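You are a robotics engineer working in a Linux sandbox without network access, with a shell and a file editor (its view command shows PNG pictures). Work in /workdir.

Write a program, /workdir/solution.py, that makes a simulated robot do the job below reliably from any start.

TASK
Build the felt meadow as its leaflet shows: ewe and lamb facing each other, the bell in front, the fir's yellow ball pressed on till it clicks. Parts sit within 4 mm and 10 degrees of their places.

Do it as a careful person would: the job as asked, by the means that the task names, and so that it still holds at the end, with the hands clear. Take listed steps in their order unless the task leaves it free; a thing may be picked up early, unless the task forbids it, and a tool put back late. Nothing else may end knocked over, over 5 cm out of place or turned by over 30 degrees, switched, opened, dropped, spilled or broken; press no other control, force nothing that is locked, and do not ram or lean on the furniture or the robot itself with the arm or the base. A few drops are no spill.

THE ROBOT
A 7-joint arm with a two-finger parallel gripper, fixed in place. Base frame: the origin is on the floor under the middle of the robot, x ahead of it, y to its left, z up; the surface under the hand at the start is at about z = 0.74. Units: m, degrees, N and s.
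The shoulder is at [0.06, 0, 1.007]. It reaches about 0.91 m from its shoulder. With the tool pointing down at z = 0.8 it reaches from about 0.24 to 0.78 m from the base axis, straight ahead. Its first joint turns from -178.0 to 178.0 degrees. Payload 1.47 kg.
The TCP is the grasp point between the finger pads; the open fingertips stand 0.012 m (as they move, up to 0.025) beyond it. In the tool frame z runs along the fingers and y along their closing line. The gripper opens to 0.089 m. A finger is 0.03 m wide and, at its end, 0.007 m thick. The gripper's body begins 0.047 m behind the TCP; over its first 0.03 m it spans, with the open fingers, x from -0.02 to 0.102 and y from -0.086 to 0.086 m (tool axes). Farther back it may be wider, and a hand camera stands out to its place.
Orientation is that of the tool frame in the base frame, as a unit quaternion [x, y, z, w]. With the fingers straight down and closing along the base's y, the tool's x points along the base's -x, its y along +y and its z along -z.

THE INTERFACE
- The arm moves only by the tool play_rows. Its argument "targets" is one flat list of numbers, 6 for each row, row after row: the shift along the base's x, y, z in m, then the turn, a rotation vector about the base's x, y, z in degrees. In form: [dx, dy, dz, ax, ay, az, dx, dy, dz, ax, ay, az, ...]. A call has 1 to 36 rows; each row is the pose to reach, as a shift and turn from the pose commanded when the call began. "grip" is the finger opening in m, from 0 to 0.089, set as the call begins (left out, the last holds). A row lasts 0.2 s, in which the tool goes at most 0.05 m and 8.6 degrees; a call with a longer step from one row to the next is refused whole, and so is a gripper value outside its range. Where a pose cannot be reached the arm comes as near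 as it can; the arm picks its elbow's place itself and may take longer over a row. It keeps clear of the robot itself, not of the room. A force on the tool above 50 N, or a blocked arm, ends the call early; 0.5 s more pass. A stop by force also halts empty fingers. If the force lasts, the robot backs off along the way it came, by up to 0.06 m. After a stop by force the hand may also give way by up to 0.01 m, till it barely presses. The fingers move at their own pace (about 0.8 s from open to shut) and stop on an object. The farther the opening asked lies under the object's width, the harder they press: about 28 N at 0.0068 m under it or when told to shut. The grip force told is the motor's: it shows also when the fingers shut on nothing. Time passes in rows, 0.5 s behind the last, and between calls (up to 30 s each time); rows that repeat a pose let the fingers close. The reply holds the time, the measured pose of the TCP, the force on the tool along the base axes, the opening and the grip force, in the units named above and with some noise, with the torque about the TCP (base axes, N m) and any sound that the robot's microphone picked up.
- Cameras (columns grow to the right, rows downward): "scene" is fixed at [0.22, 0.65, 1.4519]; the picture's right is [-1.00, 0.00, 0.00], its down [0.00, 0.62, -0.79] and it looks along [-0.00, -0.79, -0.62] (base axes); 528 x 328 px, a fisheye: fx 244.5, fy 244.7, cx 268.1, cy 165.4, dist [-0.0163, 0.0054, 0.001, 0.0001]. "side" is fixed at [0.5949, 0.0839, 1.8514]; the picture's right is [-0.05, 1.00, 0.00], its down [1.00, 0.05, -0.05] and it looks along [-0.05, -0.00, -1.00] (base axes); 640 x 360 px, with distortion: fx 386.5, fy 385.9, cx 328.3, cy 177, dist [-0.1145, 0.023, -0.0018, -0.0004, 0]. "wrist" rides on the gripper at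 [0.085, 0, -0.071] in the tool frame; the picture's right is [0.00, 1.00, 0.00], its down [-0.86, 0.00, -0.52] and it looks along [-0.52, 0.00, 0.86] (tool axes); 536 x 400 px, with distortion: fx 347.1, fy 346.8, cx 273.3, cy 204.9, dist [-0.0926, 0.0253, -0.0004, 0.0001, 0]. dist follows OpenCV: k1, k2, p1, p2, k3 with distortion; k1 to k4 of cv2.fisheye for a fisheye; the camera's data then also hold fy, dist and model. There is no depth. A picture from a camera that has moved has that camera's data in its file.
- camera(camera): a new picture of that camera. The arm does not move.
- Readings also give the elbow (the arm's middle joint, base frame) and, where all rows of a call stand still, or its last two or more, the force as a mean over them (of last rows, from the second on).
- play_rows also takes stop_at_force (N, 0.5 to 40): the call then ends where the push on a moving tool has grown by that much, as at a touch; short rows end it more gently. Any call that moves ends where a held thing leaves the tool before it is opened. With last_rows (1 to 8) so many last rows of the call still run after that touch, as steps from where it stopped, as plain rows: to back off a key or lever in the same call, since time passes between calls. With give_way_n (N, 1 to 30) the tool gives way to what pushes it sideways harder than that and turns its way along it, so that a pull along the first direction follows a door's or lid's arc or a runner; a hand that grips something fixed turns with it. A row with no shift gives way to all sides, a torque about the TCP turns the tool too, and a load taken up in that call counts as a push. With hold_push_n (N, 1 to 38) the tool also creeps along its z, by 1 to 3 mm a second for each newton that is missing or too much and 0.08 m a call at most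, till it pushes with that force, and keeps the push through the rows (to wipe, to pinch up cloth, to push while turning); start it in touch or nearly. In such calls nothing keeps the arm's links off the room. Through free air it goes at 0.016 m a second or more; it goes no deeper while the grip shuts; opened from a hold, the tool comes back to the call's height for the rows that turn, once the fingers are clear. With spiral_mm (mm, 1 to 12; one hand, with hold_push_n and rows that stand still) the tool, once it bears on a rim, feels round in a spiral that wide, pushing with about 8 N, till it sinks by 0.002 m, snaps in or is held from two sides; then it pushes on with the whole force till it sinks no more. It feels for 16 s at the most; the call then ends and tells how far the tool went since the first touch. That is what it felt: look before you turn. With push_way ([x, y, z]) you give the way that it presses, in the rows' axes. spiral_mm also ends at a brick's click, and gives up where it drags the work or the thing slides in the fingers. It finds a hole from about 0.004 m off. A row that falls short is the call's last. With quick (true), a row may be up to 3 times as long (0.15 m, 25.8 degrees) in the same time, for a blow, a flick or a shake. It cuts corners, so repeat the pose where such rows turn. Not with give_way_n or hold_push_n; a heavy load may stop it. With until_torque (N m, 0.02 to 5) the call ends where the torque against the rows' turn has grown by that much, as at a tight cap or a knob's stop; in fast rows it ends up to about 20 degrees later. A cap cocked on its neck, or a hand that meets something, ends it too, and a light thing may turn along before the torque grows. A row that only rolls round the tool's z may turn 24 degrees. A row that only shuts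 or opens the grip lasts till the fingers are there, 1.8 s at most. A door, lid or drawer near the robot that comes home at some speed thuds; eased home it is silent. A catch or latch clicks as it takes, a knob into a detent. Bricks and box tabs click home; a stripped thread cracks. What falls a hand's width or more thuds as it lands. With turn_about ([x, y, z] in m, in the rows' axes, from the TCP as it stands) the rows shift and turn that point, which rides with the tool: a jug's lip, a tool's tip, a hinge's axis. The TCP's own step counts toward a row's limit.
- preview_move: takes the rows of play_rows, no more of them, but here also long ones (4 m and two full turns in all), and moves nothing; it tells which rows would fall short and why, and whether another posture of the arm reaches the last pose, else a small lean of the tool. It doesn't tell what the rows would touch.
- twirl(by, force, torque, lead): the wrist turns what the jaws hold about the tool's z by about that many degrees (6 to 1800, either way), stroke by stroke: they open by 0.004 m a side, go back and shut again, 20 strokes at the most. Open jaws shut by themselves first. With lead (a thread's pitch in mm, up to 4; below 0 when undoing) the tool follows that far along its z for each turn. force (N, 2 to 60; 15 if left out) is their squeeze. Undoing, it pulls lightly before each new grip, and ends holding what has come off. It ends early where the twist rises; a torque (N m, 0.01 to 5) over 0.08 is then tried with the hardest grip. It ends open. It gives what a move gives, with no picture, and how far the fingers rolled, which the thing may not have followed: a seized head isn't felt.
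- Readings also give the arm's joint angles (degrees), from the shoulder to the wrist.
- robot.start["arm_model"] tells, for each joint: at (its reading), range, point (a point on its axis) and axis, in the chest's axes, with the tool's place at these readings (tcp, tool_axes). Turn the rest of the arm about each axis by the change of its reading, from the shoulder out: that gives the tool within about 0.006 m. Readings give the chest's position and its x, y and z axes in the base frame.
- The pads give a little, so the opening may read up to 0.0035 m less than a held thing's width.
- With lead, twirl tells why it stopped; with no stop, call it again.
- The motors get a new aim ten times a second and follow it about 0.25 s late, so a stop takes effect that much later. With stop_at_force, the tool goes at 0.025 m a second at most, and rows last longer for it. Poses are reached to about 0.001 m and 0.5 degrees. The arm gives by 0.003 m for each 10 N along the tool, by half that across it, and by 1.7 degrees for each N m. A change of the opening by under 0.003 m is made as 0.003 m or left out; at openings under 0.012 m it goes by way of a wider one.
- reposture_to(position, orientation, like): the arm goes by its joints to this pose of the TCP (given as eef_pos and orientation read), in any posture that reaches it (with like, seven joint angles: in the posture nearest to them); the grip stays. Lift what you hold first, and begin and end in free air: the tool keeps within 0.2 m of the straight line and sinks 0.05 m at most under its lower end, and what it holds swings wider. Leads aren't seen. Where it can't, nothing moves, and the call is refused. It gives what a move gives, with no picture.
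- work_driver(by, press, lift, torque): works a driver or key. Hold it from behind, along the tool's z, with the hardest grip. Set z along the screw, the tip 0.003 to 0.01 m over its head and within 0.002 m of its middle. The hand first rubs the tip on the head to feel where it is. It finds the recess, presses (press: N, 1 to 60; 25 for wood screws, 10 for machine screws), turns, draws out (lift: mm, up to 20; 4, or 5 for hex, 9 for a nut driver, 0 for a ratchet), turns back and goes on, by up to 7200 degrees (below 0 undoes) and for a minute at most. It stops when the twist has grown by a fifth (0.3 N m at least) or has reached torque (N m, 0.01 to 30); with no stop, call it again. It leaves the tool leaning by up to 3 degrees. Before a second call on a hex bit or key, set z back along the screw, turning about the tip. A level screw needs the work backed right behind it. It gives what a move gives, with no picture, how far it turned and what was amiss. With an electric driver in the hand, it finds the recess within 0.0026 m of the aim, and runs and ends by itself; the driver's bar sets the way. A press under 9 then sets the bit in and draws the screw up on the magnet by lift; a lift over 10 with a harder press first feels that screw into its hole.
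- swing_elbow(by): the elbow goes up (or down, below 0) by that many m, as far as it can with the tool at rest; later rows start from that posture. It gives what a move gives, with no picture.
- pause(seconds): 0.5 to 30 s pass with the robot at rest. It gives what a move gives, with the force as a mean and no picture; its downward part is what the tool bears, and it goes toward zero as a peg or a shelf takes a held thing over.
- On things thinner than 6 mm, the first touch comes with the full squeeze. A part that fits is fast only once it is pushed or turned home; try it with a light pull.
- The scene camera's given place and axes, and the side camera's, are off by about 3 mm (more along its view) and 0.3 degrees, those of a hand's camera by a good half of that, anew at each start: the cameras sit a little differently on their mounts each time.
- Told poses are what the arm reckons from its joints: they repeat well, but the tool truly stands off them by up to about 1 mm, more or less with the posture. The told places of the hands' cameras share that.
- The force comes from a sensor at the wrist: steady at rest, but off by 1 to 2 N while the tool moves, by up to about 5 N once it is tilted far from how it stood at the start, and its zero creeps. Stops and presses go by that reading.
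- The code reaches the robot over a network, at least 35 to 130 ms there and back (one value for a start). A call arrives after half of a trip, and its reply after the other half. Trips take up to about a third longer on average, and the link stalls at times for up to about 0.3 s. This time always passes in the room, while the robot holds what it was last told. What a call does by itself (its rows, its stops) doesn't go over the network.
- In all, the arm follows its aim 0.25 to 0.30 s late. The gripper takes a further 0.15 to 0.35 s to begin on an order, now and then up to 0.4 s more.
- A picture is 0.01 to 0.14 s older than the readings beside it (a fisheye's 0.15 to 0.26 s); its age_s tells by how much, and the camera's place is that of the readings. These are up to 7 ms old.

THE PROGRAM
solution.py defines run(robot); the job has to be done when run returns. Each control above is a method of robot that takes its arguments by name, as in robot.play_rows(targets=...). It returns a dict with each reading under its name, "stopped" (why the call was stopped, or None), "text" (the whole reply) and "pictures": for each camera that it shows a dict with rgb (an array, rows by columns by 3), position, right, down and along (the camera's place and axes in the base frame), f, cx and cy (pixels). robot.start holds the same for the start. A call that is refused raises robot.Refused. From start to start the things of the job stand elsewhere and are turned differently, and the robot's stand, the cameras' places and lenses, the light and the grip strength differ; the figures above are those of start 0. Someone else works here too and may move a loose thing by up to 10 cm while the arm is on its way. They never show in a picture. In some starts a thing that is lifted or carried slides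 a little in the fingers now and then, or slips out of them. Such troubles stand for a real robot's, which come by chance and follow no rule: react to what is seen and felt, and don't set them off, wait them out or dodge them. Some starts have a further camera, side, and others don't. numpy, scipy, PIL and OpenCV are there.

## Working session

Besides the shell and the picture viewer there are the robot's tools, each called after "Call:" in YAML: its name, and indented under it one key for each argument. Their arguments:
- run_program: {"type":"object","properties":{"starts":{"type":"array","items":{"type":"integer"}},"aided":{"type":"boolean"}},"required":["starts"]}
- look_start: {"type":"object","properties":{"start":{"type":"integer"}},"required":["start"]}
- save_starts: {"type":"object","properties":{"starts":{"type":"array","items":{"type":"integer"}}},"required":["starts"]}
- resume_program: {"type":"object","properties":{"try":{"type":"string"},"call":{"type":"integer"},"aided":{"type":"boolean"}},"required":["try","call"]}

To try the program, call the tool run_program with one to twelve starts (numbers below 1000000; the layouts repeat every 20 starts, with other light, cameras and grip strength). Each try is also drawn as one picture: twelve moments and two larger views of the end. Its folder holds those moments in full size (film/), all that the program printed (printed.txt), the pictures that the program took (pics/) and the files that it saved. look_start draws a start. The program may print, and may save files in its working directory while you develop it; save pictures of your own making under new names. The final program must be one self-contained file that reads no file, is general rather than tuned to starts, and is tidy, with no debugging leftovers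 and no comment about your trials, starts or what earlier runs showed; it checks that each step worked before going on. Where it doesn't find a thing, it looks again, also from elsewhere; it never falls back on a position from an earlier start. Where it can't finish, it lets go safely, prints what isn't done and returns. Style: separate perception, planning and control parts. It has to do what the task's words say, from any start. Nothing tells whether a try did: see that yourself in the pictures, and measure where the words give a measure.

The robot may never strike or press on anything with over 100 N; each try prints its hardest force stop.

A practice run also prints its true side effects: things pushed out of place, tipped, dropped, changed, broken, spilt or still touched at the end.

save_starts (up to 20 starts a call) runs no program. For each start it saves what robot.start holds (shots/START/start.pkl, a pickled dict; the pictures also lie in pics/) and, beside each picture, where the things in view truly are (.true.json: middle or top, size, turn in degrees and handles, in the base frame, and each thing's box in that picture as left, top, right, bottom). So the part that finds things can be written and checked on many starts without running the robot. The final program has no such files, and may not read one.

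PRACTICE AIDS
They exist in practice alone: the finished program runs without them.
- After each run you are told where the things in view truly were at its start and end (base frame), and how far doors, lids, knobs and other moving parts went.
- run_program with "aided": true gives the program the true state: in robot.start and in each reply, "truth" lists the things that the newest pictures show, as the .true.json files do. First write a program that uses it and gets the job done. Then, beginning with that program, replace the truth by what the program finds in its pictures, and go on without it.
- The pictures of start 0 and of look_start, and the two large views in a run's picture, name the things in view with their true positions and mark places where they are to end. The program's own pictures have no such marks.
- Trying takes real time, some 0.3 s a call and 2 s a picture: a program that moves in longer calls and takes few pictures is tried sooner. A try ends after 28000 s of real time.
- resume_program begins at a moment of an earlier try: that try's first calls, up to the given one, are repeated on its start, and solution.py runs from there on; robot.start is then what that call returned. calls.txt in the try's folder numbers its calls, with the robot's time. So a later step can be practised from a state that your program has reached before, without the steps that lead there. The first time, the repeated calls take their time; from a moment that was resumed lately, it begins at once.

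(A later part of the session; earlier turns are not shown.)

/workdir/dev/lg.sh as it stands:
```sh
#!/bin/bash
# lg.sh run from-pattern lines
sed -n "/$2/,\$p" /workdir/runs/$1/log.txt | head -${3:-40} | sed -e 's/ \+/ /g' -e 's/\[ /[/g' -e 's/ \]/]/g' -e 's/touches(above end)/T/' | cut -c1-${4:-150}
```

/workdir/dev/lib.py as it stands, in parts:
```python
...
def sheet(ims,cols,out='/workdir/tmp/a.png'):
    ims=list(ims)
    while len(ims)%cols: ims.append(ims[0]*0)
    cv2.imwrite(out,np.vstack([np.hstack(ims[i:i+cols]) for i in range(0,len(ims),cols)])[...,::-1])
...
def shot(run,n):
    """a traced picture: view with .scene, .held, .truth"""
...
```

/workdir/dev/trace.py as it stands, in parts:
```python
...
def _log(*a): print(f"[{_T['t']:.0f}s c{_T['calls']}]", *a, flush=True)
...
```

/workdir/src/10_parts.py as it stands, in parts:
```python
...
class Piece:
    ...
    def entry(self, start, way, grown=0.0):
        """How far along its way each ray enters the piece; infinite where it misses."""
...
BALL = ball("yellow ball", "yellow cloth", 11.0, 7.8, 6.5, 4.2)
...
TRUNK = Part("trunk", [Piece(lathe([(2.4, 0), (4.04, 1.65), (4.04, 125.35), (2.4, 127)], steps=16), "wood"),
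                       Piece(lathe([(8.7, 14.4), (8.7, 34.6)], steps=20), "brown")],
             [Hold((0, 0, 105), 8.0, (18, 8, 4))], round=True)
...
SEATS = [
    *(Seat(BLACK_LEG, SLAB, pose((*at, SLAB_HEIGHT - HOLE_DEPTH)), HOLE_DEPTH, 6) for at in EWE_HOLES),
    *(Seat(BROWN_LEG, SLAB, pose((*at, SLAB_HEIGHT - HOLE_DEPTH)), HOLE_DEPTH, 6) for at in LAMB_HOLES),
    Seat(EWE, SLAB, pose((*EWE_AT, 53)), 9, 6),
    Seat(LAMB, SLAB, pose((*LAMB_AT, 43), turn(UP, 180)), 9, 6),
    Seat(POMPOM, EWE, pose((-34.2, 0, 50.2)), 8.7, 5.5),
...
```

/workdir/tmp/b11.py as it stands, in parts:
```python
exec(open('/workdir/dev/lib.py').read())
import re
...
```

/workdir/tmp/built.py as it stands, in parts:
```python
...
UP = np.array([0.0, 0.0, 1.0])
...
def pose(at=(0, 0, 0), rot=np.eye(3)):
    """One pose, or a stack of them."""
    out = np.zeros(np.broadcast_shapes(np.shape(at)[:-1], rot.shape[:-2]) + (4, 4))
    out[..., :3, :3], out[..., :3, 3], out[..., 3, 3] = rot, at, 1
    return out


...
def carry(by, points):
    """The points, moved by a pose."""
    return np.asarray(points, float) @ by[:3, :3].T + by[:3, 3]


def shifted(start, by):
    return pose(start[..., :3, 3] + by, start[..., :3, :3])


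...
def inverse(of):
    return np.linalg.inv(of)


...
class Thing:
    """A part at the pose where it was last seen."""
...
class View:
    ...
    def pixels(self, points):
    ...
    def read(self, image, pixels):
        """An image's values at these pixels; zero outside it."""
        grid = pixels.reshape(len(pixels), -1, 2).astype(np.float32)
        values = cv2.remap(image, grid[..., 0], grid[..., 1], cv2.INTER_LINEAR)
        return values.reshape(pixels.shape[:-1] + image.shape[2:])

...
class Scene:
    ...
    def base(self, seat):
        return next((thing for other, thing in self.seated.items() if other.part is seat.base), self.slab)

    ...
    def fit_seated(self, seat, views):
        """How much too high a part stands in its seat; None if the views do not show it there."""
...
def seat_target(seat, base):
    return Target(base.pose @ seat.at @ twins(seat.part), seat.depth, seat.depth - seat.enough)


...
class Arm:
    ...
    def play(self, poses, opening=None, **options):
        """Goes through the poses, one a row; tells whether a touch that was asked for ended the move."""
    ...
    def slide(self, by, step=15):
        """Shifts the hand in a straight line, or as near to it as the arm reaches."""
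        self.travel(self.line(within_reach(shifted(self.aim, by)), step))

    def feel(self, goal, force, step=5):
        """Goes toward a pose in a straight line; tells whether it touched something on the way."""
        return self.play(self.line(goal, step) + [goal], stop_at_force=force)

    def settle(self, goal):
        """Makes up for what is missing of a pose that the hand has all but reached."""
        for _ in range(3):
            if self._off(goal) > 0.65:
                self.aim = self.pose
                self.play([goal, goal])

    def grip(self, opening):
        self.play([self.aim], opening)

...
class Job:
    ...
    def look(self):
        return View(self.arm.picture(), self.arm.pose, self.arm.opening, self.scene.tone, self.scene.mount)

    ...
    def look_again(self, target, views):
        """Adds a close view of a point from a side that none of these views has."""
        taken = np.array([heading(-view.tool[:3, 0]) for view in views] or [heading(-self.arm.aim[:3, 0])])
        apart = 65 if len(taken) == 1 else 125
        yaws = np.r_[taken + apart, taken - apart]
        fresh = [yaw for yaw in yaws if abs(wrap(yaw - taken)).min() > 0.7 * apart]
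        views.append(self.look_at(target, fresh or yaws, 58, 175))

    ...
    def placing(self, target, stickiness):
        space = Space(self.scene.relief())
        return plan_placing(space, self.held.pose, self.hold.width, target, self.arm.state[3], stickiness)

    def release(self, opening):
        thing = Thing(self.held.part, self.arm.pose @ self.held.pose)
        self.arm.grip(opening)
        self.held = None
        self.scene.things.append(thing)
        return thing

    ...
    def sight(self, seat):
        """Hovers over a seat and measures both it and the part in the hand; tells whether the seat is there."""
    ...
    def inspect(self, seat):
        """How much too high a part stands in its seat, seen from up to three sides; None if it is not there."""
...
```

```bash
cd /workdir && cat $(ls -dt runs/*|head -1)/log.txt; ls -dt runs/*|head -1
```

```text
[98s c2]   v1 held d[-0.6 -0.   1.4] r[-0.   0.1  0. ] m0.69/0.65/0.51 
[98s c2]   v1 base  d[ 0.7  0.2 -0. ] r[-0.   0.2 -0. ] m0.77/0.80/0.85
[117s c17] (0, 0, 0) 0.5:0.1(-0,0) w15.2 1.5:0.4(0,-0) w15.2 1.4:1.9(0,-0) w15.2 1.7:3.6(-0,-0) w15.2 1.7:3.6(-0,-0) w15.2 2.1:5.2(-0,-0) w15.2 2.2:6.5(-0,-0) w15.2 2.3:7.8(-0,-0) w15.2 2.2:9.0(-0,0) w15.2 2.3:10.4(-0,-0) w15.2 2.3:11.7(-0,-0) w15.2 2.3:13.2(-0,-0) w15.2
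[131s c29] (2.5, 0, 0) 0.4:-0.0(-0,0) w15.2 0.6:1.6(-0,0) w15.2 0.6:3.3(-0,0) w15.2 0.6:4.5(-0,0) w15.2 0.7:5.7(-0,0) w15.2 0.5:7.1(-0,0) w15.2 0.6:8.6(-0,0) w15.2 0.8:9.7(-0,0) w15.2 0.8:9.8(-0,0) w15.2 0.9:12.2(-0,0) w15.2
[167s c59] (0, 0, 0) 0.8:-0.1(-0,0) w15.2 1.8:0.1(-0,0) w15.2 2.0:2.1(-0,-0) w15.2 2.1:3.8(-0,0) w15.2 2.1:5.0(-0,0) w15.2 2.2:6.3(0,0) w15.2 2.4:7.6(-0,0) w15.2 2.3:9.1(-0,0) w15.2 2.3:10.5(0,0) w15.2 2.4:11.8(0,0) w15.2 2.4:13.1(0,0) w15.2 2.3:14.3(-0,-0) w15.2 2.3:15.6(0,0) w15.2 2.5:16.8(-0,0) w15.2 2.5:18.2(-0,0) w15.2 2.5:19.4(0,0) w15.2 2.6:20.6(-0,0) w15.2 2.4:22.1(0,0) w15.2 2.5:23.3(-0,0) w15.2 2.7:24.5(0,0) w15.2 3.2:24.5(0,0) w15.2 3.4:25.9(0,0) w15.2 3.7:27.1(0,0) w15.2 4.1:27.9(0,0) w15.2 5.1:27.4(1,0) w15.2 10.5:22.4(0,-0) w16.3 11.0:21.3(0,-0) w16.3 11.3:22.7(0,-0) w16.7
[176s c65]   v3 seated yellow ball NONE d[ 0.2 -0.6  1. ] r[0.3 0.1 0. ] m1.00/0.09/0.08 
[179s c67]   v4 seated yellow ball NONE d[-0.7 -1.9 -1.3] r[ 0.8 -0.3 -0. ] m1.00/0.08/0.09 
[185s c69]   v5 seated yellow ball NONE d[-0.7 -1.  -1.2] r[ 0.5 -0.3  0. ] m1.00/0.06/0.09 
[185s c69] END cpu 2
runs/024_start18
```

```bash
cd /workdir && cat > tmp/s4.py <<'E'
exec(open('/workdir/dev/lib.py').read())
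ims=[]
for run,n in (('024_start18',1),('024_start18',2),('022_start13',101),('023_start2',18),('023_start2',19),('022_start13',103),('022_start13',104),('022_start13',105)):
    v=shot(run,n); t=v.held or Thing(BALL,[t for t in v.scene.things if t.part is TRUNK][0].pose@SEATS[19].at)
    uv=v.pixels(carry(t.pose,t.part.corners)); span=(uv.max(0)-uv.min(0)).max()*2.6; sz=300
    m=(uv.max(0)+uv.min(0))/2; sc=sz/span; im=cv2.warpAffine(v.rgb,np.array([[-sc,0,sz/2+m[0]*sc],[0,-sc,sz/2+m[1]*sc]]),(sz,sz),flags=cv2.INTER_CUBIC)
    cv2.putText(im,f"{run} v{n}",(2,12),0,.45,(255,255,0),1); ims.append(im)
sheet(ims,4)
E
python tmp/s4.py; grep -l -i "snap" runs/0[01]*/printed.txt runs/0[012]*/log.txt 2>/dev/null; for r in 022_start5 022_start7 022_start3 022_start0 022_start15; do dev/lg.sh $r "TAKE yellow" 12 130 | grep -v "held\|base"| head -9; done
```

```text
runs/014_start49/log.txt
runs/014_start9/log.txt
runs/020_start4/log.txt
runs/022_start13/log.txt
runs/022_start5/log.txt
runs/022_start7/log.txt
[694s c441] TAKE yellow ball h0 at[-0. 0. 19.1] ang[-10.1 -2.4 2.2] w17.9 gf5.4
[705s c447] insert True short0.0 T[12.4, 11.1] ang[-7.2 -7.4 -0.2] F[-0.7 0. 0.2]
[711s c451] v81 seated yellow ball ok d[0.8 -1.2 6.6] r[0.5 0.3 -0.] m1.00/0.98/0.95 
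[713s c453] v82 seated yellow ball ok d[0.9 -2.5 4.9] r[1.1 0.3 0.] m1.00/0.99/0.93 
[717s c455] v83 seated yellow ball ok d[0.9 -2.6 4.7] r[1. 0.4 0.] m1.00/0.99/0.92 
[733s c468] HEARD : snap
[735s c469] PRESSED yellow ball click True
[737s c471] v84 seated yellow ball ok d[0.1 -0.8 1.] r[0.3 0.2 -0.] m1.00/0.99/0.93 
[746s c477] v87 seated ewe's body ok d[-0.2 0.9 -0.5] r[-0.2 0.3 -0.8] m0.72/0.96/0.91 TRUE[0.3 0.3 0.2] tilt0 yaw-1
[703s c464] TAKE yellow ball h0 at[4. 0. 19.1] ang[14.6 1.6 0.3] w18.9 gf4.3
[715s c473] insert True short0.0 T[13.3, 12.4] ang[8.7 0.3 0.2] F[0.5 -0.3 0.4]
[721s c477] v90 seated yellow ball ok d[0.8 -0.8 2.8] r[0.3 0.4 0.] m1.00/0.99/0.92 
[724s c479] v91 seated yellow ball ok d[0.1 -0.1 1.7] r[0. 0.1 0.] m1.00/0.99/0.88 
[742s c494] HEARD : snap
[743s c495] PRESSED yellow ball click True
[746s c497] v92 seated yellow ball ok d[0.6 -0.9 1.8] r[0.4 0.3 -0.] m1.00/0.99/0.93 
[754s c503] v95 seated ewe's body ok d[-1.2 -0.3 -0.] r[-0.1 -0.3 0.2] m0.69/0.97/0.91 TRUE[-1.6 -1.1 0.2] tilt0 yaw0
[754s c503] v95 seated lamb's body ok d[0.1 -0.7 -1.1] r[-0.2 -0.6 0.1] m0.80/0.95/0.90 TRUE[0.5 -1.1 0.1] tilt0 yaw0
[704s c461] TAKE yellow ball h0 at[-4. 0. 19.1] ang[-20.6 -2.2 0.8] w17.8 gf3.8
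[722s c473] insert True short0.0 T[13.8, 13.2, 12.9, 12.5] ang[-13.6 -7.6 0.1] F[-0.1 -0.2 -0.4]
[727s c477] v83 seated yellow ball NONE d[-0.5 0.1 2.6] r[-0. -0.2 0.] m1.00/0.01/0.06 
[730s c479] v84 seated yellow ball NONE d[-0.6 -0.4 4.5] r[0.2 -0.3 0.] m1.00/0.01/0.11 
[733s c481] v85 seated yellow ball NONE d[-0.6 -0.5 4.5] r[0.2 -0.3 0.] m1.00/0.08/0.12 
[733s c481] raise the yellow ball does not sit in its place ['run', 'run', 'build', 'fill', 'step', 'confirm']
Trouble with the yellow ball: the yellow ball does not sit in its place
[737s c484] v86 seated yellow ball NONE d[-0.5 -0.5 4.1] r[0.2 -0.2 0.] m1.00/0.01/0.13 
[740s c486] v87 seated yellow ball NONE d[-0.6 -0.3 4.4] r[0.1 -0.3 0.] m1.00/0.01/0.11 
[873s c518] TAKE yellow ball h0 at[0. 0. 19.1] ang[44.1 -2.7 0.2] w18.5 gf5.0
[883s c524] insert True short0.0 T[12.2, 11.2] ang[40.9 0.6 -0.3] F[0.2 0.8 1.6]
[888s c528] v92 seated yellow ball NONE d[1.8 -3.1 7.3] r[1.3 0.8 -0.] m1.00/0.99/0.87 
[891s c530] v93 seated yellow ball NONE d[0. -4.7 4.1] r[2. 0.2 0.] m1.00/0.99/0.85 
[896s c532] v94 seated yellow ball NONE d[-0.2 -4.7 3.9] r[1.9 -0. 0.] m1.00/0.99/0.87 TRUE[-0. -4.9 3.2] tilt37
[896s c532] raise the yellow ball does not sit in its place ['run', 'run', 'build', 'fill', 'step', 'confirm']
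Trouble with the yellow ball: the yellow ball does not sit in its place
[900s c535] v95 seated yellow ball NONE d[2.2 -3.1 8.] r[1.3 1. -0.] m1.00/0.99/0.89 
[903s c537] v96 seated yellow ball NONE d[-0. -4.7 4.1] r[1.9 0.1 0.] m1.00/0.99/0.85 
[755s c494] TAKE yellow ball h0 at[-4. 0. 19.1] ang[26.1 -8.2 -2.3] w18.9 gf3.8
[766s c501] insert True short0.0 T[12.9, 11.7] ang[24.1 -7.6 -0.2] F[0.1 0.4 0.5]
[772s c505] v86 seated yellow ball ok d[0.5 1.8 2.6] r[-0.7 0.2 -0.] m1.00/0.99/0.90 
[794s c524] PRESSED yellow ball click False
[797s c527] v87 seated yellow ball NONE d[-0. 0. 0.2] r[-0. -0. 0.] m1.00/0.01/0.12 
[800s c529] v88 seated yellow ball NONE d[0. 0.1 -0.2] r[-0. -0. 0.] m1.00/0.00/0.11 
[807s c531] v89 seated yellow ball NONE d[0.3 0.2 0.8] r[-0.1 0.1 -0.] m1.00/0.00/0.12 
[807s c531] raise the yellow ball does not sit in its place ['run', 'run', 'build', 'fill', 'step', 'confirm']
Trouble with the yellow ball: the yellow ball does not sit in its place
```

View /workdir/tmp/a.png

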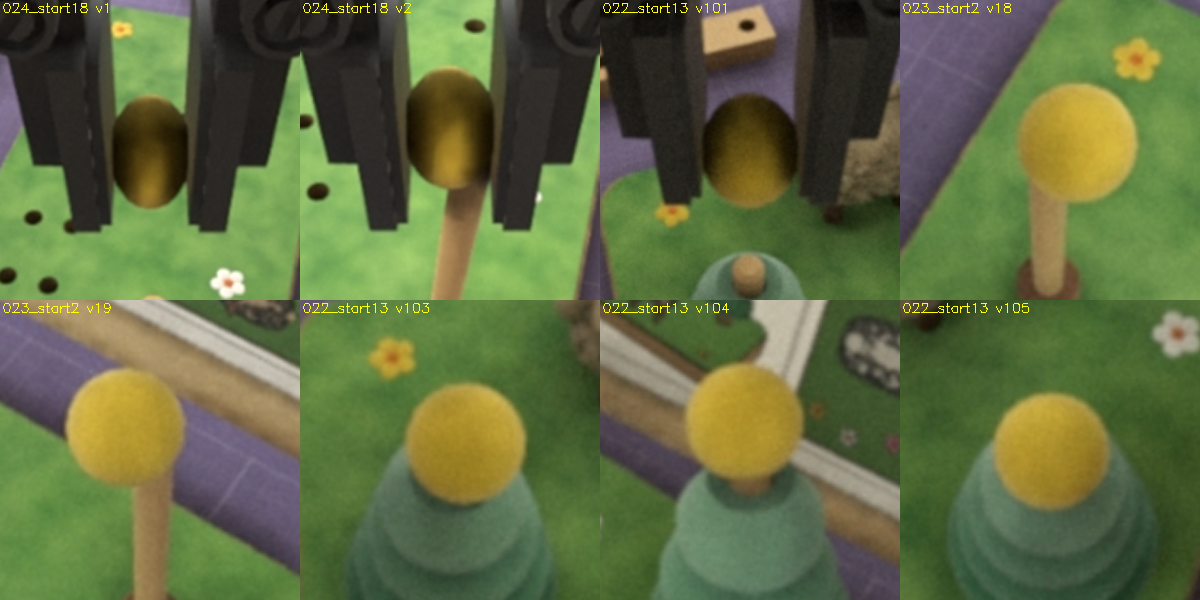

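```bash
cd /workdir && cat > tmp/e1.py <<'E'
seat=SEATS[19]; job.sight(seat); placing=job.placing(seat_target(seat,scene.base(seat)),10)
axis=scene.base(seat).pose[:3,2]; entry=shifted(placing.goal@inverse(job.held.pose),axis*seat.depth)
arm.feel(shifted(entry,axis*15),5); arm.feel(shifted(entry,axis*4),4); arm.settle(shifted(entry,axis*4)); idle=arm.force
def rec(): 
    d=arm.pose[:3,3]-entry[:3,3]; f=arm.force-idle; return f"{-d@axis:.1f}:{f[2]:.1f} w{arm.opening:.1f}/{arm.squeeze}"+('CLICK' if arm.clicked else '')
for k in (0,1,2,3): arm.play([shifted(entry,-axis*k)]*3); _log(rec())
job.look(); arm.grip(20); _log('loose',rec()); job.look()
for k in range(4,12): arm.play([shifted(entry,-axis*k)]*3); _log(rec())
job.look(); scene.seated[seat]=job.release(placing.opening); job.look(); arm.slide(UP*20); job.inspect(seat)
E
python dev/resume.py 023_start18 16 tmp/e1.py
cat > tmp/s5.py <<'E'
exec(open('/workdir/dev/lib.py').read())
run=sys.argv[1]; ims=[]
for n in map(int,sys.argv[2:]):
    v=shot(run,n); t=v.held or Thing(BALL,[t for t in v.scene.things if t.part is TRUNK][0].pose@SEATS[19].at)
    uv=v.pixels(carry(t.pose,t.part.corners)); span=(uv.max(0)-uv.min(0)).max()*2.6; sz=240
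    m=(uv.max(0)+uv.min(0))/2; sc=sz/span; im=cv2.warpAffine(v.rgb,np.array([[-sc,0,sz/2+m[0]*sc],[0,-sc,sz/2+m[1]*sc]]),(sz,sz),flags=cv2.INTER_CUBIC)
    cv2.putText(im,f"v{n}",(2,12),0,.45,(255,255,0),1); ims.append(im)
sheet(ims,min(6,len(ims)))
E
```

```text
picture call 60
```

Call:
resume_program:
  try: "023_start18"
  call: 59

```text
start 18: the program ran to its end; ended at 125 s after 27 calls; force stops 0; side effects: none; picture: runs/025_start18/film.png
truly, at the start (base frame, m): meadow slab middle [0.53, 0.205, 0.761], turned -45.0 degrees; black leg middle [0.31, 0.213, 0.779], turned -45.0 degrees; black leg middle [0.341, 0.182, 0.779], turned -45.0 degrees; black leg middle [0.373, 0.151, 0.779], turned -45.0 degrees; black leg middle [0.404, 0.12, 0.779], turned -45.0 degrees; ewe body middle [0.364, 0.482, 0.785], turned -180.0 degrees; ewe head middle [0.213, 0.384, 0.763], turned -135.0 degrees; bell collar middle [0.364, 0.351, 0.76], turned -35.0 degrees; tail pompom middle [0.398, 0.404, 0.757], turned 151.0 degrees; brown leg middle [0.445, 0.079, 0.774], turned -45.0 degrees; brown leg middle [0.476, 0.048, 0.774], turned -45.0 degrees; brown leg middle [0.507, 0.016, 0.774], turned -45.0 degrees; brown leg middle [0.538, -0.015, 0.774], turned -45.0 degrees; lamb body middle [0.587, -0.112, 0.775], turned -77.0 degrees; lamb head middle [0.236, 0.304, 0.761], turned -90.0 degrees; fir trunk middle [0.636, -0.014, 0.816], turned -45.0 degrees
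truly, at the end (base frame, m): meadow slab middle [0.53, 0.205, 0.761], turned -45.0 degrees; black leg middle [0.31, 0.213, 0.779], turned -45.0 degrees; black leg middle [0.341, 0.182, 0.779], turned -45.0 degrees; black leg middle [0.373, 0.151, 0.779], turned -45.0 degrees; black leg middle [0.404, 0.12, 0.779], turned -45.0 degrees; ewe body middle [0.364, 0.482, 0.785], turned -180.0 degrees; ewe head middle [0.213, 0.384, 0.763], turned -135.0 degrees; bell collar middle [0.364, 0.351, 0.76], turned -35.0 degrees; tail pompom middle [0.398, 0.404, 0.757], turned 151.0 degrees; brown leg middle [0.445, 0.079, 0.774], turned -45.0 degrees; brown leg middle [0.476, 0.048, 0.774], turned -45.0 degrees; brown leg middle [0.507, 0.016, 0.774], turned -45.0 degrees; brown leg middle [0.538, -0.015, 0.774], turned -45.0 degrees; lamb body middle [0.587, -0.112, 0.775], turned -77.0 degrees; lamb head middle [0.236, 0.304, 0.761], turned -90.0 degrees; fir trunk middle [0.634, 0.151, 0.822], turned -30.0 degrees
[125s c27] END cpu 1
```

```bash
cd /workdir && cat runs/025_start18/log.txt; python tmp/s5.py 025_start18 1 2 3 4 5 6
```

```text
[98s c2]   v1 held d[-0.6  0.   1.5] r[-0.   0.2  0. ] m0.69/0.60/0.47 
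[98s c2]   v1 base  d[ 0.7  0.2 -0. ] r[-0.   0.2 -0. ] m0.77/0.78/0.85
[104s c6] -0.3:0.2 w15.2/26.9
[105s c7] 0.7:0.4 w15.2/27.5
[106s c8] 1.0:1.3 w15.2/26.7
[107s c9] 1.8:2.2 w15.2/27.1
[109s c11] loose 2.7:1.0 w20.3/0.9
[110s c13] 3.6:0.2 w20.3/0.1
[111s c14] 4.1:1.5 w20.3/0.3
[112s c15] 5.2:1.6 w20.3/1.0
[114s c16] 6.2:1.6 w20.3/1.3
[115s c17] 7.2:1.4 w20.3/1.0
[116s c18] 8.1:1.4 w20.3/0.9
[117s c19] 9.1:1.3 w20.3/0.6
[118s c20] 10.1:1.3 w20.3/0.2
[125s c27]   v6 seated yellow ball ok d[ 0.6  2.1 -0.8] r[-0.9  0.2  0. ] m1.00/1.00/0.67 
[125s c27] END cpu 1
```

View /workdir/tmp/a.png

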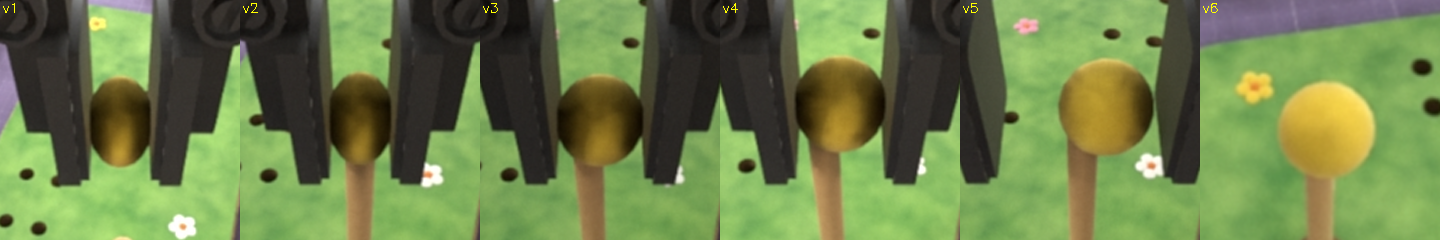

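```bash
cd /workdir && for r in 014_start9 014_start49 020_start4; do echo == $r; grep -i -n -B14 -A3 "snap" runs/$r/log.txt | cut -c1-170 | sed 's/  */ /g' | tail -18; done; grep -n "squeeze\|def ball" runs/014_start9/solution.py | head
```

```text
== 014_start9
1-trunk shut t=14 p=[ 390.6 -310.2 875.5] ang=[179.9 -0.2 -0.1] F=[-0.43, -0.01, 0.44] T=[0.0, -0.07, 0.01] w=0.008 gf=27.9 
2-trunk d=12.2 t=30 p=[395.8 24.5 881.5] ang=[179.9 -0. 0. ] F=[-0.3, -0.3, 0.9] T=[0.06, -0.07, 0.02] w=0.008 gf=27.6 9: the force on the tool chang
3-ball shut t=45 p=[ 384.7 -406.9 776.7] ang=[120. -0.1 0.1] F=[-0.09, 0.23, 0.41] T=[-0.04, -0.01, 0.01] w=0.0188 gf=4.7 
4-touch t=58 p=[397. 24.9 911.4] ang=[179.9 0.1 -0.1] F=[-0.1, 0.0, 0.6] T=[0.0, -0.03, 0.01] w=0.0188 gf=4.3 7: the force on the tool chang
5-touch t=59 p=[396.2 24.3 911.2] ang=[-180. -0.1 0.1] F=[-0.2, -0.2, 0.8] T=[0.03, -0.04, 0.01] w=0.0188 gf=4.6 4: the force on the tool chang
6-shut t=63 p=[396.1 24.8 942.9] ang=[179.9 -0.1 0.1] F=[-0.08, 0.25, 0.41] T=[-0.04, -0.01, 0.0] w=0.0 gf=21.8 
7-touch t=68 p=[396.3 23.7 923.5] ang=[180. 0.1 0.1] F=[-0.4, 0.1, 1.2] T=[-0.02, -0.06, 0.01] w=0.0 gf=20.7 11: the force on the tool chan
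8-press t=69 p=[396.2 25.4 923.6] ang=[-180. -0.1 0.1] F=[-0.3, 0.0, 3.8] T=[0.02, -0.05, 0.01] w=0.0 gf=21.0 
9-press t=70 p=[396.9 24.3 923. ] ang=[180. -0.1 -0.2] F=[-0.2, 0.0, 7.0] T=[0.05, -0.02, 0.02] w=0.0 gf=20.9 
10-press t=71 p=[395.3 24.3 919.1] ang=[-180. 0.1 -0.2] F=[0.0, 0.0, 4.0] T=[0.02, 0.0, 0.02] w=0.0 gf=21.1 
11-press t=72 p=[397.2 24.3 919.1] ang=[180. -0.1 -0.2] F=[-0.4, 0.0, 7.9] T=[0.04, -0.07, 0.01] w=0.0 gf=21.3 
12-press t=73 p=[396.1 23.9 919. ] ang=[-180. -0.3 0.2] F=[-0.3, -0.3, 9.4] T=[0.09, -0.04, 0.01] w=0.0 gf=20.7 
13-press t=74 p=[397.1 25. 918.8] ang=[-179.9 0.1 0.1] F=[-0.2, 0.0, 12.8] T=[0.07, -0.03, 0.01] w=0.0 gf=21.0 
14-press t=75 p=[396.1 24.2 917.1] ang=[179.7 0. -0.1] F=[-0.3, 0.0, 13.1] T=[0.08, -0.05, 0.01] w=0.0 gf=21.2 
15: | heard: snap
16-press t=76 p=[396.4 24. 917.1] ang=[-179.8 -0.2 0. ] F=[-0.4, 0.1, 16.2] T=[0.07, -0.06, 0.01] w=0.0 gf=21.5 
17-press t=77 p=[396.9 25.6 917.2] ang=[179.8 -0.1 -0.1] F=[-0.3, 0.1, 19.5] T=[0.1, -0.05, 0.01] w=0.0 gf=21.1 
18-press t=78 p=[396.4 23.8 916.8] ang=[179.7 -0.2 -0.1] F=[-0.3, 0.2, 23.0] T=[0.09, -0.02, 0.02] w=0.0 gf=21.3 
== 014_start49
1-trunk shut t=15 p=[ 390.4 -310. 874.5] ang=[-180. 0.3 -0.1] F=[-0.09, 0.07, 0.51] T=[0.0, -0.01, 0.0] w=0.0082 gf=28.2 
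2-trunk d=13.4 t=31 p=[396.2 24.5 880.3] ang=[-180. -0.1 0.1] F=[0.1, 0.2, 0.9] T=[-0.02, 0.0, 0.0] w=0.0082 gf=28.5 9: the force on the tool chang
3-ball shut t=45 p=[ 384.2 -406.1 776. ] ang=[120.2 0.1 0.2] F=[-0.24, 0.03, 0.53] T=[0.02, -0.06, -0.01] w=0.019 gf=4.7 
4-touch t=58 p=[396.8 24.4 910.7] ang=[-179.9 0. 0.3] F=[-0.2, 0.3, 1.1] T=[-0.03, -0.02, 0.0] w=0.019 gf=4.5 8: the force on the tool chang
5-touch t=60 p=[396.7 24.7 910.7] ang=[-179.9 0. 0.3] F=[0.0, 0.2, 1.0] T=[-0.03, -0.01, 0.0] w=0.019 gf=4.9 5: the force on the tool chang
6-shut t=63 p=[395. 24.8 942.2] ang=[-179.9 0. 0.3] F=[-0.16, -0.09, 0.42] T=[0.02, -0.02, 0.0] w=0.0 gf=22.7 
7-touch t=72 p=[397. 24.2 920.2] ang=[179.5 0. -0.2] F=[-0.1, 0.2, 1.3] T=[-0.02, -0.01, 0.0] w=0.0 gf=22.1 15: the force on the tool chan
8-press t=73 p=[396.5 25. 920. ] ang=[-179.9 -0.2 0.2] F=[-0.3, 0.2, 3.6] T=[-0.01, -0.03, -0.01] w=0.0 gf=21.9 
9-press t=74 p=[396.8 23.9 919.9] ang=[-179.9 -0.2 -0.3] F=[-0.1, 0.1, 7.0] T=[-0.02, -0.01, 0.0] w=0.0 gf=21.7 
10-press t=75 p=[397.2 24.7 919.5] ang=[-179.9 -0.1 0.1] F=[-0.3, 0.1, 10.2] T=[-0.01, -0.04, 0.0] w=0.0 gf=21.6 
11-press t=76 p=[395.9 24.5 919.3] ang=[-179.9 -0.2 0.1] F=[-0.1, 0.0, 11.9] T=[-0.01, -0.01, -0.01] w=0.0 gf=22.0 
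12-press t=77 p=[396.8 23.9 919.1] ang=[179.7 -0. 0. ] F=[-0.1, 0.3, 15.3] T=[-0.04, -0.01, -0.01] w=0.0 gf=21.6 
13-press t=78 p=[397. 24.8 918.2] ang=[-179.8 -0.3 -0.1] F=[-0.1, 0.3, 16.8] T=[-0.01, 0.0, 0.0] w=0.0 gf=21.5 
14: | heard: snap
15-press t=79 p=[395.9 24.4 918.2] ang=[-179.8 -0.3 0.2] F=[0.1, 0.0, 20.2] T=[0.03, 0.01, 0.0] w=0.0 gf=22.0 
16-press t=80 p=[397.7 24.5 918.2] ang=[179.7 0. -0.1] F=[-0.4, 0.1, 23.4] T=[0.02, -0.04, -0.01] w=0.0 gf=22.5 
17-press t=81 p=[396.4 24.4 918.1] ang=[179.7 -0.2 -0.1] F=[-0.3, 0.3, 26.6] T=[0.0, -0.04, -0.01] w=0.0 gf=21.8 
== 020_start4
158-[1043s c674] v91 held d[-1.5 0.7 0.8] r[0.2 0.5 0. ] m0.97/0.90/0.92 
159-[1043s c674] v91 base d[-0.8 -0.5 0. ] r[ 0.2 -0.3 -0. ] m0.28/0.99/0.95
160-[1053s c679] insert True short0.0 touches(above end)[5.0] ang[-6.5 0.8 0.2] F[-0.1 0.2 1. ]
161-[1058s c683] v92 seated smallest tier [0.6 1.4 1.4] m0.83/0.96/0.54 
162-[1062s c685] v93 update yellow ball True d[ 0.6 -0.4 -0. ] tilt0 m1.00/0.96/0.98 
163-[1064s c687] v94 update yellow ball True d[ 0.2 0.2 -0. ] tilt0 m1.00/0.96/0.97 m1.00/0.97/0.98 
164-[1072s c693] TAKE yellow ball h0 at[ 0. 0. 19.1] ang[-26. 0. -0.] w19.7 gf1.8
165-[1075s c695] v95 held d[-0.7 0.3 0.9] r[-0. 0. 0.] m0.86/0.77/0.60 
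166-[1075s c695] v95 base d[0.7 0.3 0. ] r[-0.1 0.3 -0. ] m0.17/0.98/0.95
167-[1084s c700] insert False short0.0 touches(above end)[12.2] ang[-21.4 0.9 -0.1] F[-0.3 0. -0.3]
168-[1085s c702] v96 held d[-0.4 -0.1 -0.8] r[0. 0. 0.] m0.85/0.47/0.27 
169-[1085s c702] v96 base d[-0.1 1.2 0. ] r[-0.5 -0.1 -0. ] m0.17/0.98/0.97
170-[1091s c705] insert True short0.2 touches(above end)[] ang[-21.4 1.5 0.1] F[-0.4 -0.1 2.2]
171-[1096s c709] v97 seated yellow ball [1.7 4.2 0.7] m1.00/0.99/0.89 
172:[1109s c719] HEARD : snap
173-[1110s c720] pressed True
174-[1113s c722] v98 seated yellow ball [0.3 0.6 0. ] m1.00/0.98/0.95 
175-The meadow is built.
```

```bash
cd /workdir && cat > tmp/e1.py <<'E'
seat=SEATS[19]; job.sight(seat); placing=job.placing(seat_target(seat,scene.base(seat)),10)
axis=scene.base(seat).pose[:3,2]; entry=shifted(placing.goal@inverse(job.held.pose),axis*seat.depth)
arm.feel(shifted(entry,axis*15),5); arm.feel(shifted(entry,axis*4),4); arm.settle(shifted(entry,axis*4)); idle=arm.force
def rec(): 
    d=arm.pose[:3,3]-entry[:3,3]; f=arm.force-idle; return f"{-d@axis:.1f}:{f[2]:.1f} w{arm.opening:.1f}/{arm.squeeze} xy{(d@entry[:3,:3])[:2]}"+('CLICK' if arm.clicked else '')
arm.play([shifted(entry,axis*1)]*3); _log(rec())
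job.look(); arm.grip(21.3); _log('loose',rec()); job.look()
for k in (0,1,2,3,4,6,8,9): 
    arm.play([shifted(entry,-axis*k)]*3); _log(rec())
    if k in (2,4,9): job.look()
scene.seated[seat]=job.release(placing.opening); job.look(); arm.slide(UP*20); V=[]
for k in range(2): job.look_again(scene.seated[seat].middle,V); scene.fit_seated(seat,V)
E
python dev/resume.py 023_start18 16 tmp/e1.py; grep -h -A5 "TAKE tail" runs/022*/log.txt | grep "insert\|seated" | cut -c1-125 | sed 's/  */ /g' | head -40
```

```text
picture call 60
[500s c308] insert True short0.0 T[4.1] ang[47.7 -7.3 -0.5] F[-0.3 0.6 1.4]
[506s c312] v52 seated tail pompom ok d[ 0.5 0.1 -1.1] r[0. 0.2 0. ] m1.00/0.98/0.50 TRUE[ 1.1 0.8 -1.6] tilt0
[355s c231] insert True short2.9 T[3.5] ang[-67.1 -0.4 -0.2] F[-0.3 0. -0.5]
[360s c235] v45 seated tail pompom ok d[ 1. 0.3 -0.6] r[-0.1 0.4 -0. ] m1.00/0.98/0.68 TRUE[ 1.5 -0.1 -1.2] tilt0
[443s c306] insert True short0.0 T[11.4] ang[48.5 -8.1 -0.4] F[ 0.3 -0.1 4.5]
[448s c310] v58 seated tail pompom ok d[-0.8 0.5 -0.7] r[-0.2 -0.3 0. ] m1.00/1.00/0.32 TRUE[-0.2 -0. -1.4] tilt0
[430s c297] insert True short0.0 T[3.7] ang[53.2 -7.5 -0.3] F[0. 0.4 0.4]
[436s c301] v50 seated tail pompom ok d[1.1 0.1 0.4] r[-0. 0.4 0. ] m1.00/0.99/0.62 TRUE[ 0.7 -0.6 -1.2] tilt0
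[443s c299] insert True short0.1 T[] ang[13.5 -0.6 0.2] F[-0.2 -0.3 0.3]
[448s c303] v48 seated tail pompom ok d[-0. 0.2 -1.4] r[-0.1 -0. 0. ] m1.00/1.00/0.35 TRUE[ 0. -0.3 -1. ] tilt0
[486s c323] insert True short0.0 T[11.7, 4.1] ang[55. -7.6 -0.4] F[-0.3 -0.4 1.1]
[492s c327] v53 seated tail pompom ok d[0.1 0.4 1.7] r[-0.1 0. -0. ] m1.00/0.99/0.30 TRUE[ 1.2 0. -1.4] tilt0
[371s c253] insert True short0.0 T[11.8, 4.3] ang[37.1 -8.1 -0. ] F[-0.6 0. 1.1]
[376s c257] v45 seated tail pompom ok d[-0.7 0.5 0.2] r[-0.2 -0.3 -0. ] m1.00/1.00/0.29 TRUE[ 1.2 0.7 -0.9] tilt0
[391s c265] insert True short0.1 T[] ang[64.8 -0.8 0.4] F[ 0.4 -0.4 0. ]
[396s c269] v47 seated tail pompom ok d[ 0.5 -0.2 -0.4] r[0.1 0.2 0. ] m1.00/1.00/0.30 TRUE[ 0.1 0.4 -1.2] tilt0
[368s c242] insert True short0.0 T[12.5, 5.1] ang[-16.3 -0.7 -0.4] F[-0.3 0.4 1.3]
[373s c246] v45 seated tail pompom ok d[ 0.2 0.4 -0.8] r[-0.1 -0. -0. ] m1.00/0.99/0.86 TRUE[-0.8 0.7 -1.1] tilt0
[400s c270] insert True short0.0 T[12.0, 4.1] ang[13.6 -0.6 -0.1] F[ 0. -0.4 1.4]
[405s c274] v54 seated tail pompom ok d[ 0.7 0.5 -2.2] r[-0.2 0.2 0. ] m1.00/1.00/0.33 TRUE[ 0.4 1.2 -1.3] tilt0
[494s c326] insert True short0.0 T[13.8, 8.4] ang[54.8 -7.6 -0.4] F[-0.4 -0.1 -0.1]
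[499s c330] v60 seated tail pompom NONE d[-1. 0.2 2.3] r[-0.1 -0.3 -0. ] m1.00/0.79/0.24 TRUE[11.2 -6.3 -1. ] tilt91
[502s c332] v61 seated tail pompom NONE d[-0.6 0.2 1.7] r[-0.1 -0.2 -0. ] m1.00/0.62/0.11 TRUE[11.2 -6.3 -1. ] tilt91
```

Call:
resume_program:
  try: "023_start18"
  call: 59

```text
start 18: the program ran to its end; ended at 124 s after 27 calls; force stops 0; side effects: none; picture: runs/026_start18/film.png
truly, at the start (base frame, m): meadow slab middle [0.53, 0.205, 0.761], turned -45.0 degrees; black leg middle [0.31, 0.213, 0.779], turned -45.0 degrees; black leg middle [0.341, 0.182, 0.779], turned -45.0 degrees; black leg middle [0.373, 0.151, 0.779], turned -45.0 degrees; black leg middle [0.404, 0.12, 0.779], turned -45.0 degrees; ewe body middle [0.364, 0.482, 0.785], turned -180.0 degrees; ewe head middle [0.213, 0.384, 0.763], turned -135.0 degrees; bell collar middle [0.364, 0.351, 0.76], turned -35.0 degrees; tail pompom middle [0.398, 0.404, 0.757], turned 151.0 degrees; brown leg middle [0.445, 0.079, 0.774], turned -45.0 degrees; brown leg middle [0.476, 0.048, 0.774], turned -45.0 degrees; brown leg middle [0.507, 0.016, 0.774], turned -45.0 degrees; brown leg middle [0.538, -0.015, 0.774], turned -45.0 degrees; lamb body middle [0.587, -0.112, 0.775], turned -77.0 degrees; lamb head middle [0.236, 0.304, 0.761], turned -90.0 degrees; fir trunk middle [0.636, -0.014, 0.816], turned -45.0 degrees
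truly, at the end (base frame, m): meadow slab middle [0.53, 0.205, 0.761], turned -45.0 degrees; black leg middle [0.31, 0.213, 0.779], turned -45.0 degrees; black leg middle [0.341, 0.182, 0.779], turned -45.0 degrees; black leg middle [0.373, 0.151, 0.779], turned -45.0 degrees; black leg middle [0.404, 0.12, 0.779], turned -45.0 degrees; ewe body middle [0.364, 0.482, 0.785], turned -180.0 degrees; ewe head middle [0.213, 0.384, 0.763], turned -135.0 degrees; bell collar middle [0.364, 0.351, 0.76], turned -35.0 degrees; tail pompom middle [0.398, 0.404, 0.757], turned 151.0 degrees; brown leg middle [0.445, 0.079, 0.774], turned -45.0 degrees; brown leg middle [0.476, 0.048, 0.774], turned -45.0 degrees; brown leg middle [0.507, 0.016, 0.774], turned -45.0 degrees; brown leg middle [0.538, -0.015, 0.774], turned -45.0 degrees; lamb body middle [0.587, -0.112, 0.775], turned -77.0 degrees; lamb head middle [0.236, 0.304, 0.761], turned -90.0 degrees; fir trunk middle [0.634, 0.151, 0.822], turned -30.0 degrees
[124s c27] END cpu 1
```

```bash
cd /workdir && cat runs/026_start18/log.txt; python tmp/s5.py 026_start18 2 3 4 5 6 7
```

```text
[98s c2]   v1 held d[-0.6  0.   1.5] r[-0.   0.2  0. ] m0.69/0.60/0.47 
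[98s c2]   v1 base  d[ 0.7  0.2 -0. ] r[-0.   0.2 -0. ] m0.77/0.78/0.85
[103s c5] -0.4:-0.1 w15.2/27.0 xy[0.6 0.1]
[104s c7]    HEARD : thud
[104s c7] loose -0.4:0.0 w21.3/0.1 xy[0.8 0.2]
[106s c9] 0.7:0.0 w21.3/0.0 xy[0.6 0.3]
[107s c10] 1.5:-0.1 w21.3/0.0 xy[0.6 0.5]
[108s c11] 2.7:0.0 w21.3/0.2 xy[0.7 0.3]
[109s c13] 3.6:-0.2 w21.3/0.1 xy[0.7 0.3]
[110s c14] 4.6:-0.0 w21.3/0.1 xy[0.7 0.5]
[112s c16] 6.5:-0.0 w21.3/0.1 xy[0.6 0.5]
[113s c17] 8.4:0.2 w21.3/0.1 xy[0.6 0.4]
[114s c18] 9.5:0.0 w21.3/0.0 xy[0.8 0.2]
[121s c25]   v8 seated yellow ball NONE d[-0.  -0.2  1. ] r[ 0.1 -0.  -0. ] m1.00/0.07/0.08 
[124s c27]   v9 seated yellow ball NONE d[-0.1 -0.1  0.7] r[ 0.1 -0.  -0. ] m1.00/0.11/0.08 
[124s c27] END cpu 1
```

View /workdir/tmp/a.png

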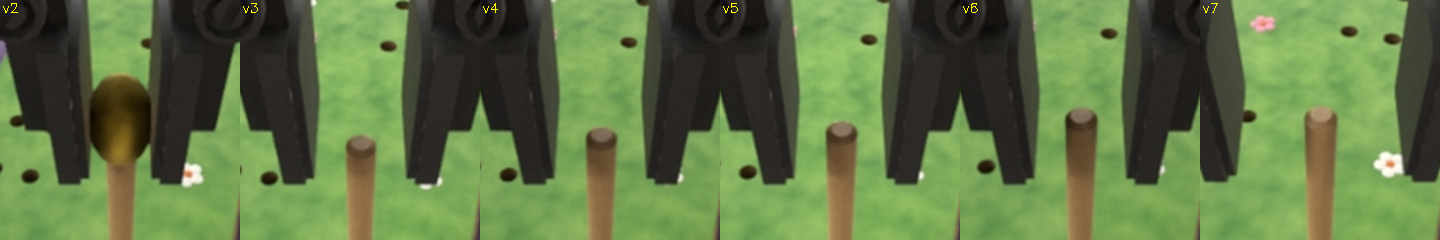

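```bash
cd /workdir && grep -h -B2 -A1 "NOHOLD\|STOP" runs/022_start{10,0,14,17,18,3}/log.txt | cut -c1-150 | sed 's/  */ /g' | head -50
```

```text
[337s c228] v42 update tail pompom True d[-0.4 0.1 -1.9] tilt0 m1.00/0.92/0.93 TRUE[0.2 0.5 0.5] tilt0
[339s c230] v43 update tail pompom True d[0.3 0.4 0.7] tilt8 m1.00/0.91/0.93 m1.00/0.92/0.90 TRUE[-0.1 -0.1 -0.2] tilt0
[348s c237] NOHOLD w11.2 gf27.5 for 18.0
[349s c238] raise the grip on the tail pompom is not as planned ['run', 'build', 'fill', 'step', 'take']
--
[353s c241] v44 update tail pompom True d[-0.9 -0.2 -0.7] tilt0 m1.00/0.91/0.91 TRUE[0.8 0.3 0.5] tilt0
[355s c243] v45 update tail pompom True d[0.8 0.2 1.4] tilt6 m1.00/0.90/0.94 m1.00/0.91/0.90 TRUE[-0. -0.1 -1. ] tilt0
[364s c249] NOHOLD w11.2 gf19.4 for 18.0
[365s c250] raise the grip on the tail pompom is not as planned ['run', 'build', 'fill', 'step', 'take']
--
[389s c267] v48 update tail pompom True d[-0.7 0.1 -0.8] tilt0 m1.00/0.89/0.88 TRUE[1.2 0.1 0.5] tilt0
[391s c269] v49 update tail pompom True d[0.5 0.1 0.8] tilt9 m1.00/0.89/0.88 m1.00/0.88/0.86 TRUE[ 0.8 0.2 -0.3] tilt0
[401s c276] NOHOLD w11.2 gf22.5 for 18.0
[402s c277] raise the grip on the tail pompom is not as planned ['run', 'build', 'fill', 'step', 'take']
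--
[407s c280] v50 update tail pompom True d[ 0.1 0.4 -0.8] tilt0 m1.00/0.99/0.96 TRUE[-0.5 -0.4 0.5] tilt0
[409s c282] v51 update tail pompom True d[-0.9 0.8 2.5] tilt23 m1.00/0.99/0.98 m1.00/0.97/0.99 TRUE[ 0.9 -1.5 -1.9] tilt0
[418s c288] NOHOLD w11.5 gf22.0 for 18.0
[419s c289] raise the grip on the tail pompom is not as planned ['run', 'build', 'fill', 'step', 'take']
--
[423s c292] v52 update tail pompom True d[ 0.6 -0.7 -2.5] tilt0 m1.00/0.97/0.96 TRUE[-0.2 0.5 0.5] tilt0
[425s c294] v53 update tail pompom True d[-0. 0. 0.2] tilt1 m1.00/0.97/0.96 m1.00/0.96/0.95 TRUE[-0.1 0.5 0.3] tilt0
[437s c303] STOP stopped in row 1: the held thing left the tool; the commanded pose is now the measured one [230.7 442.4 780.6] [ 0.2 0.1 -0.1] ['
[437s c303] raise stopped in row 1: the held thing left the tool; the commanded pose is ['take', 'slide', 'travel', 'play']
Trouble with the tail pompom: stopped in row 1: the held thing left the tool; the commanded pose is now the measured one
[439s c304] STOP stopped in row 3: the held thing left the tool; the commanded pose is now the measured one [230.8 441.9 805. ] [0. 0.4 0. ] ['run
[439s c304] raise stopped in row 3: the held thing left the tool; the commanded pose is ['fill', 'free_the_hand', 'slide', 'travel', 'play']
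[450s c311] v56 update tail pompom True d[-0.7 -0.7 -2. ] tilt0 m1.00/0.91/0.91 TRUE[1.1 0.1 0.5] tilt0
[452s c313] v57 update tail pompom True d[0.3 0.5 0.8] tilt9 m1.00/0.90/0.91 m1.00/0.95/0.93 TRUE[ 0.9 -0.6 -0.3] tilt0
[460s c319] STOP stopped in row 3: the held thing left the tool; the commanded pose is now the measured one [228.8 441.7 794.3] [ 0.4 0.4 -0.1] ['
[460s c319] raise stopped in row 3: the held thing left the tool; the commanded pose is ['take', 'slide', 'travel', 'play']
--
[471s c326] v60 update tail pompom True d[-0.4 -0.4 -1.3] tilt0 m1.00/0.95/0.96 TRUE[0.7 0.2 0.5] tilt0
[473s c328] v61 update tail pompom True d[0. 0.1 0.2] tilt2 m1.00/0.95/0.96 m1.00/0.91/0.88 TRUE[0.8 0.1 0.3] tilt0
[480s c333] NOHOLD w11.9 gf23.0 for 18.0
[481s c334] raise the grip on the tail pompom is not as planned ['run', 'build', 'fill', 'step', 'take']
--
[484s c337] v62 update tail pompom True d[-0.1 -0.2 -0.2] tilt0 m1.00/0.97/0.96 TRUE[-0.1 0.3 0.5] tilt0
[487s c339] v63 update tail pompom True d[-0.1 0.7 1. ] tilt10 m1.00/0.96/0.97 m1.00/0.99/0.96 TRUE[-0.1 -0.7 -0.5] tilt0
[496s c345] STOP stopped in row 4: the held thing left the tool; the commanded pose is now the measured one [234.7 437.2 795.1] [ 0.5 0.2 -0.5] ['
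[496s c345] raise stopped in row 4: the held thing left the tool; the commanded pose is ['take', 'slide', 'travel', 'play']
--
[508s c352] v66 update tail pompom True d[-0.5 -0.4 -2.7] tilt0 m1.00/0.93/0.91 TRUE[0.9 0.2 0.5] tilt0
[510s c354] v67 update tail pompom True d[0.2 0.5 1.1] tilt17 m1.00/0.92/0.93 m1.00/0.84/0.84 TRUE[ 0.9 -0.7 -0.6] tilt0
[520s c359] STOP stopped in row 1: the held thing left the tool; the commanded pose is now the measured one [231. 434.6 778.8] [0.3 0.4 0.1] ['bui
[520s c359] raise stopped in row 1: the held thing left the tool; the commanded pose is ['step', 'take', 'grip', 'play']
--
[289s c196] v34 update ewe's body True d[ 0.3 -1.2 0.5] tilt0 m0.97/0.95/0.90 TRUE[ 0.2 -0.1 -0.6] tilt0 yaw-0
[292s c198] v35 update ewe's body True d[0. 0. 0.1] tilt0 m0.97/0.94/0.90 m0.96/0.97/0.84 TRUE[ 0.2 -0.1 -0.7] tilt0 yaw-0
[304s c204] NOHOLD w0.0 gf21.2 for 52.4
```

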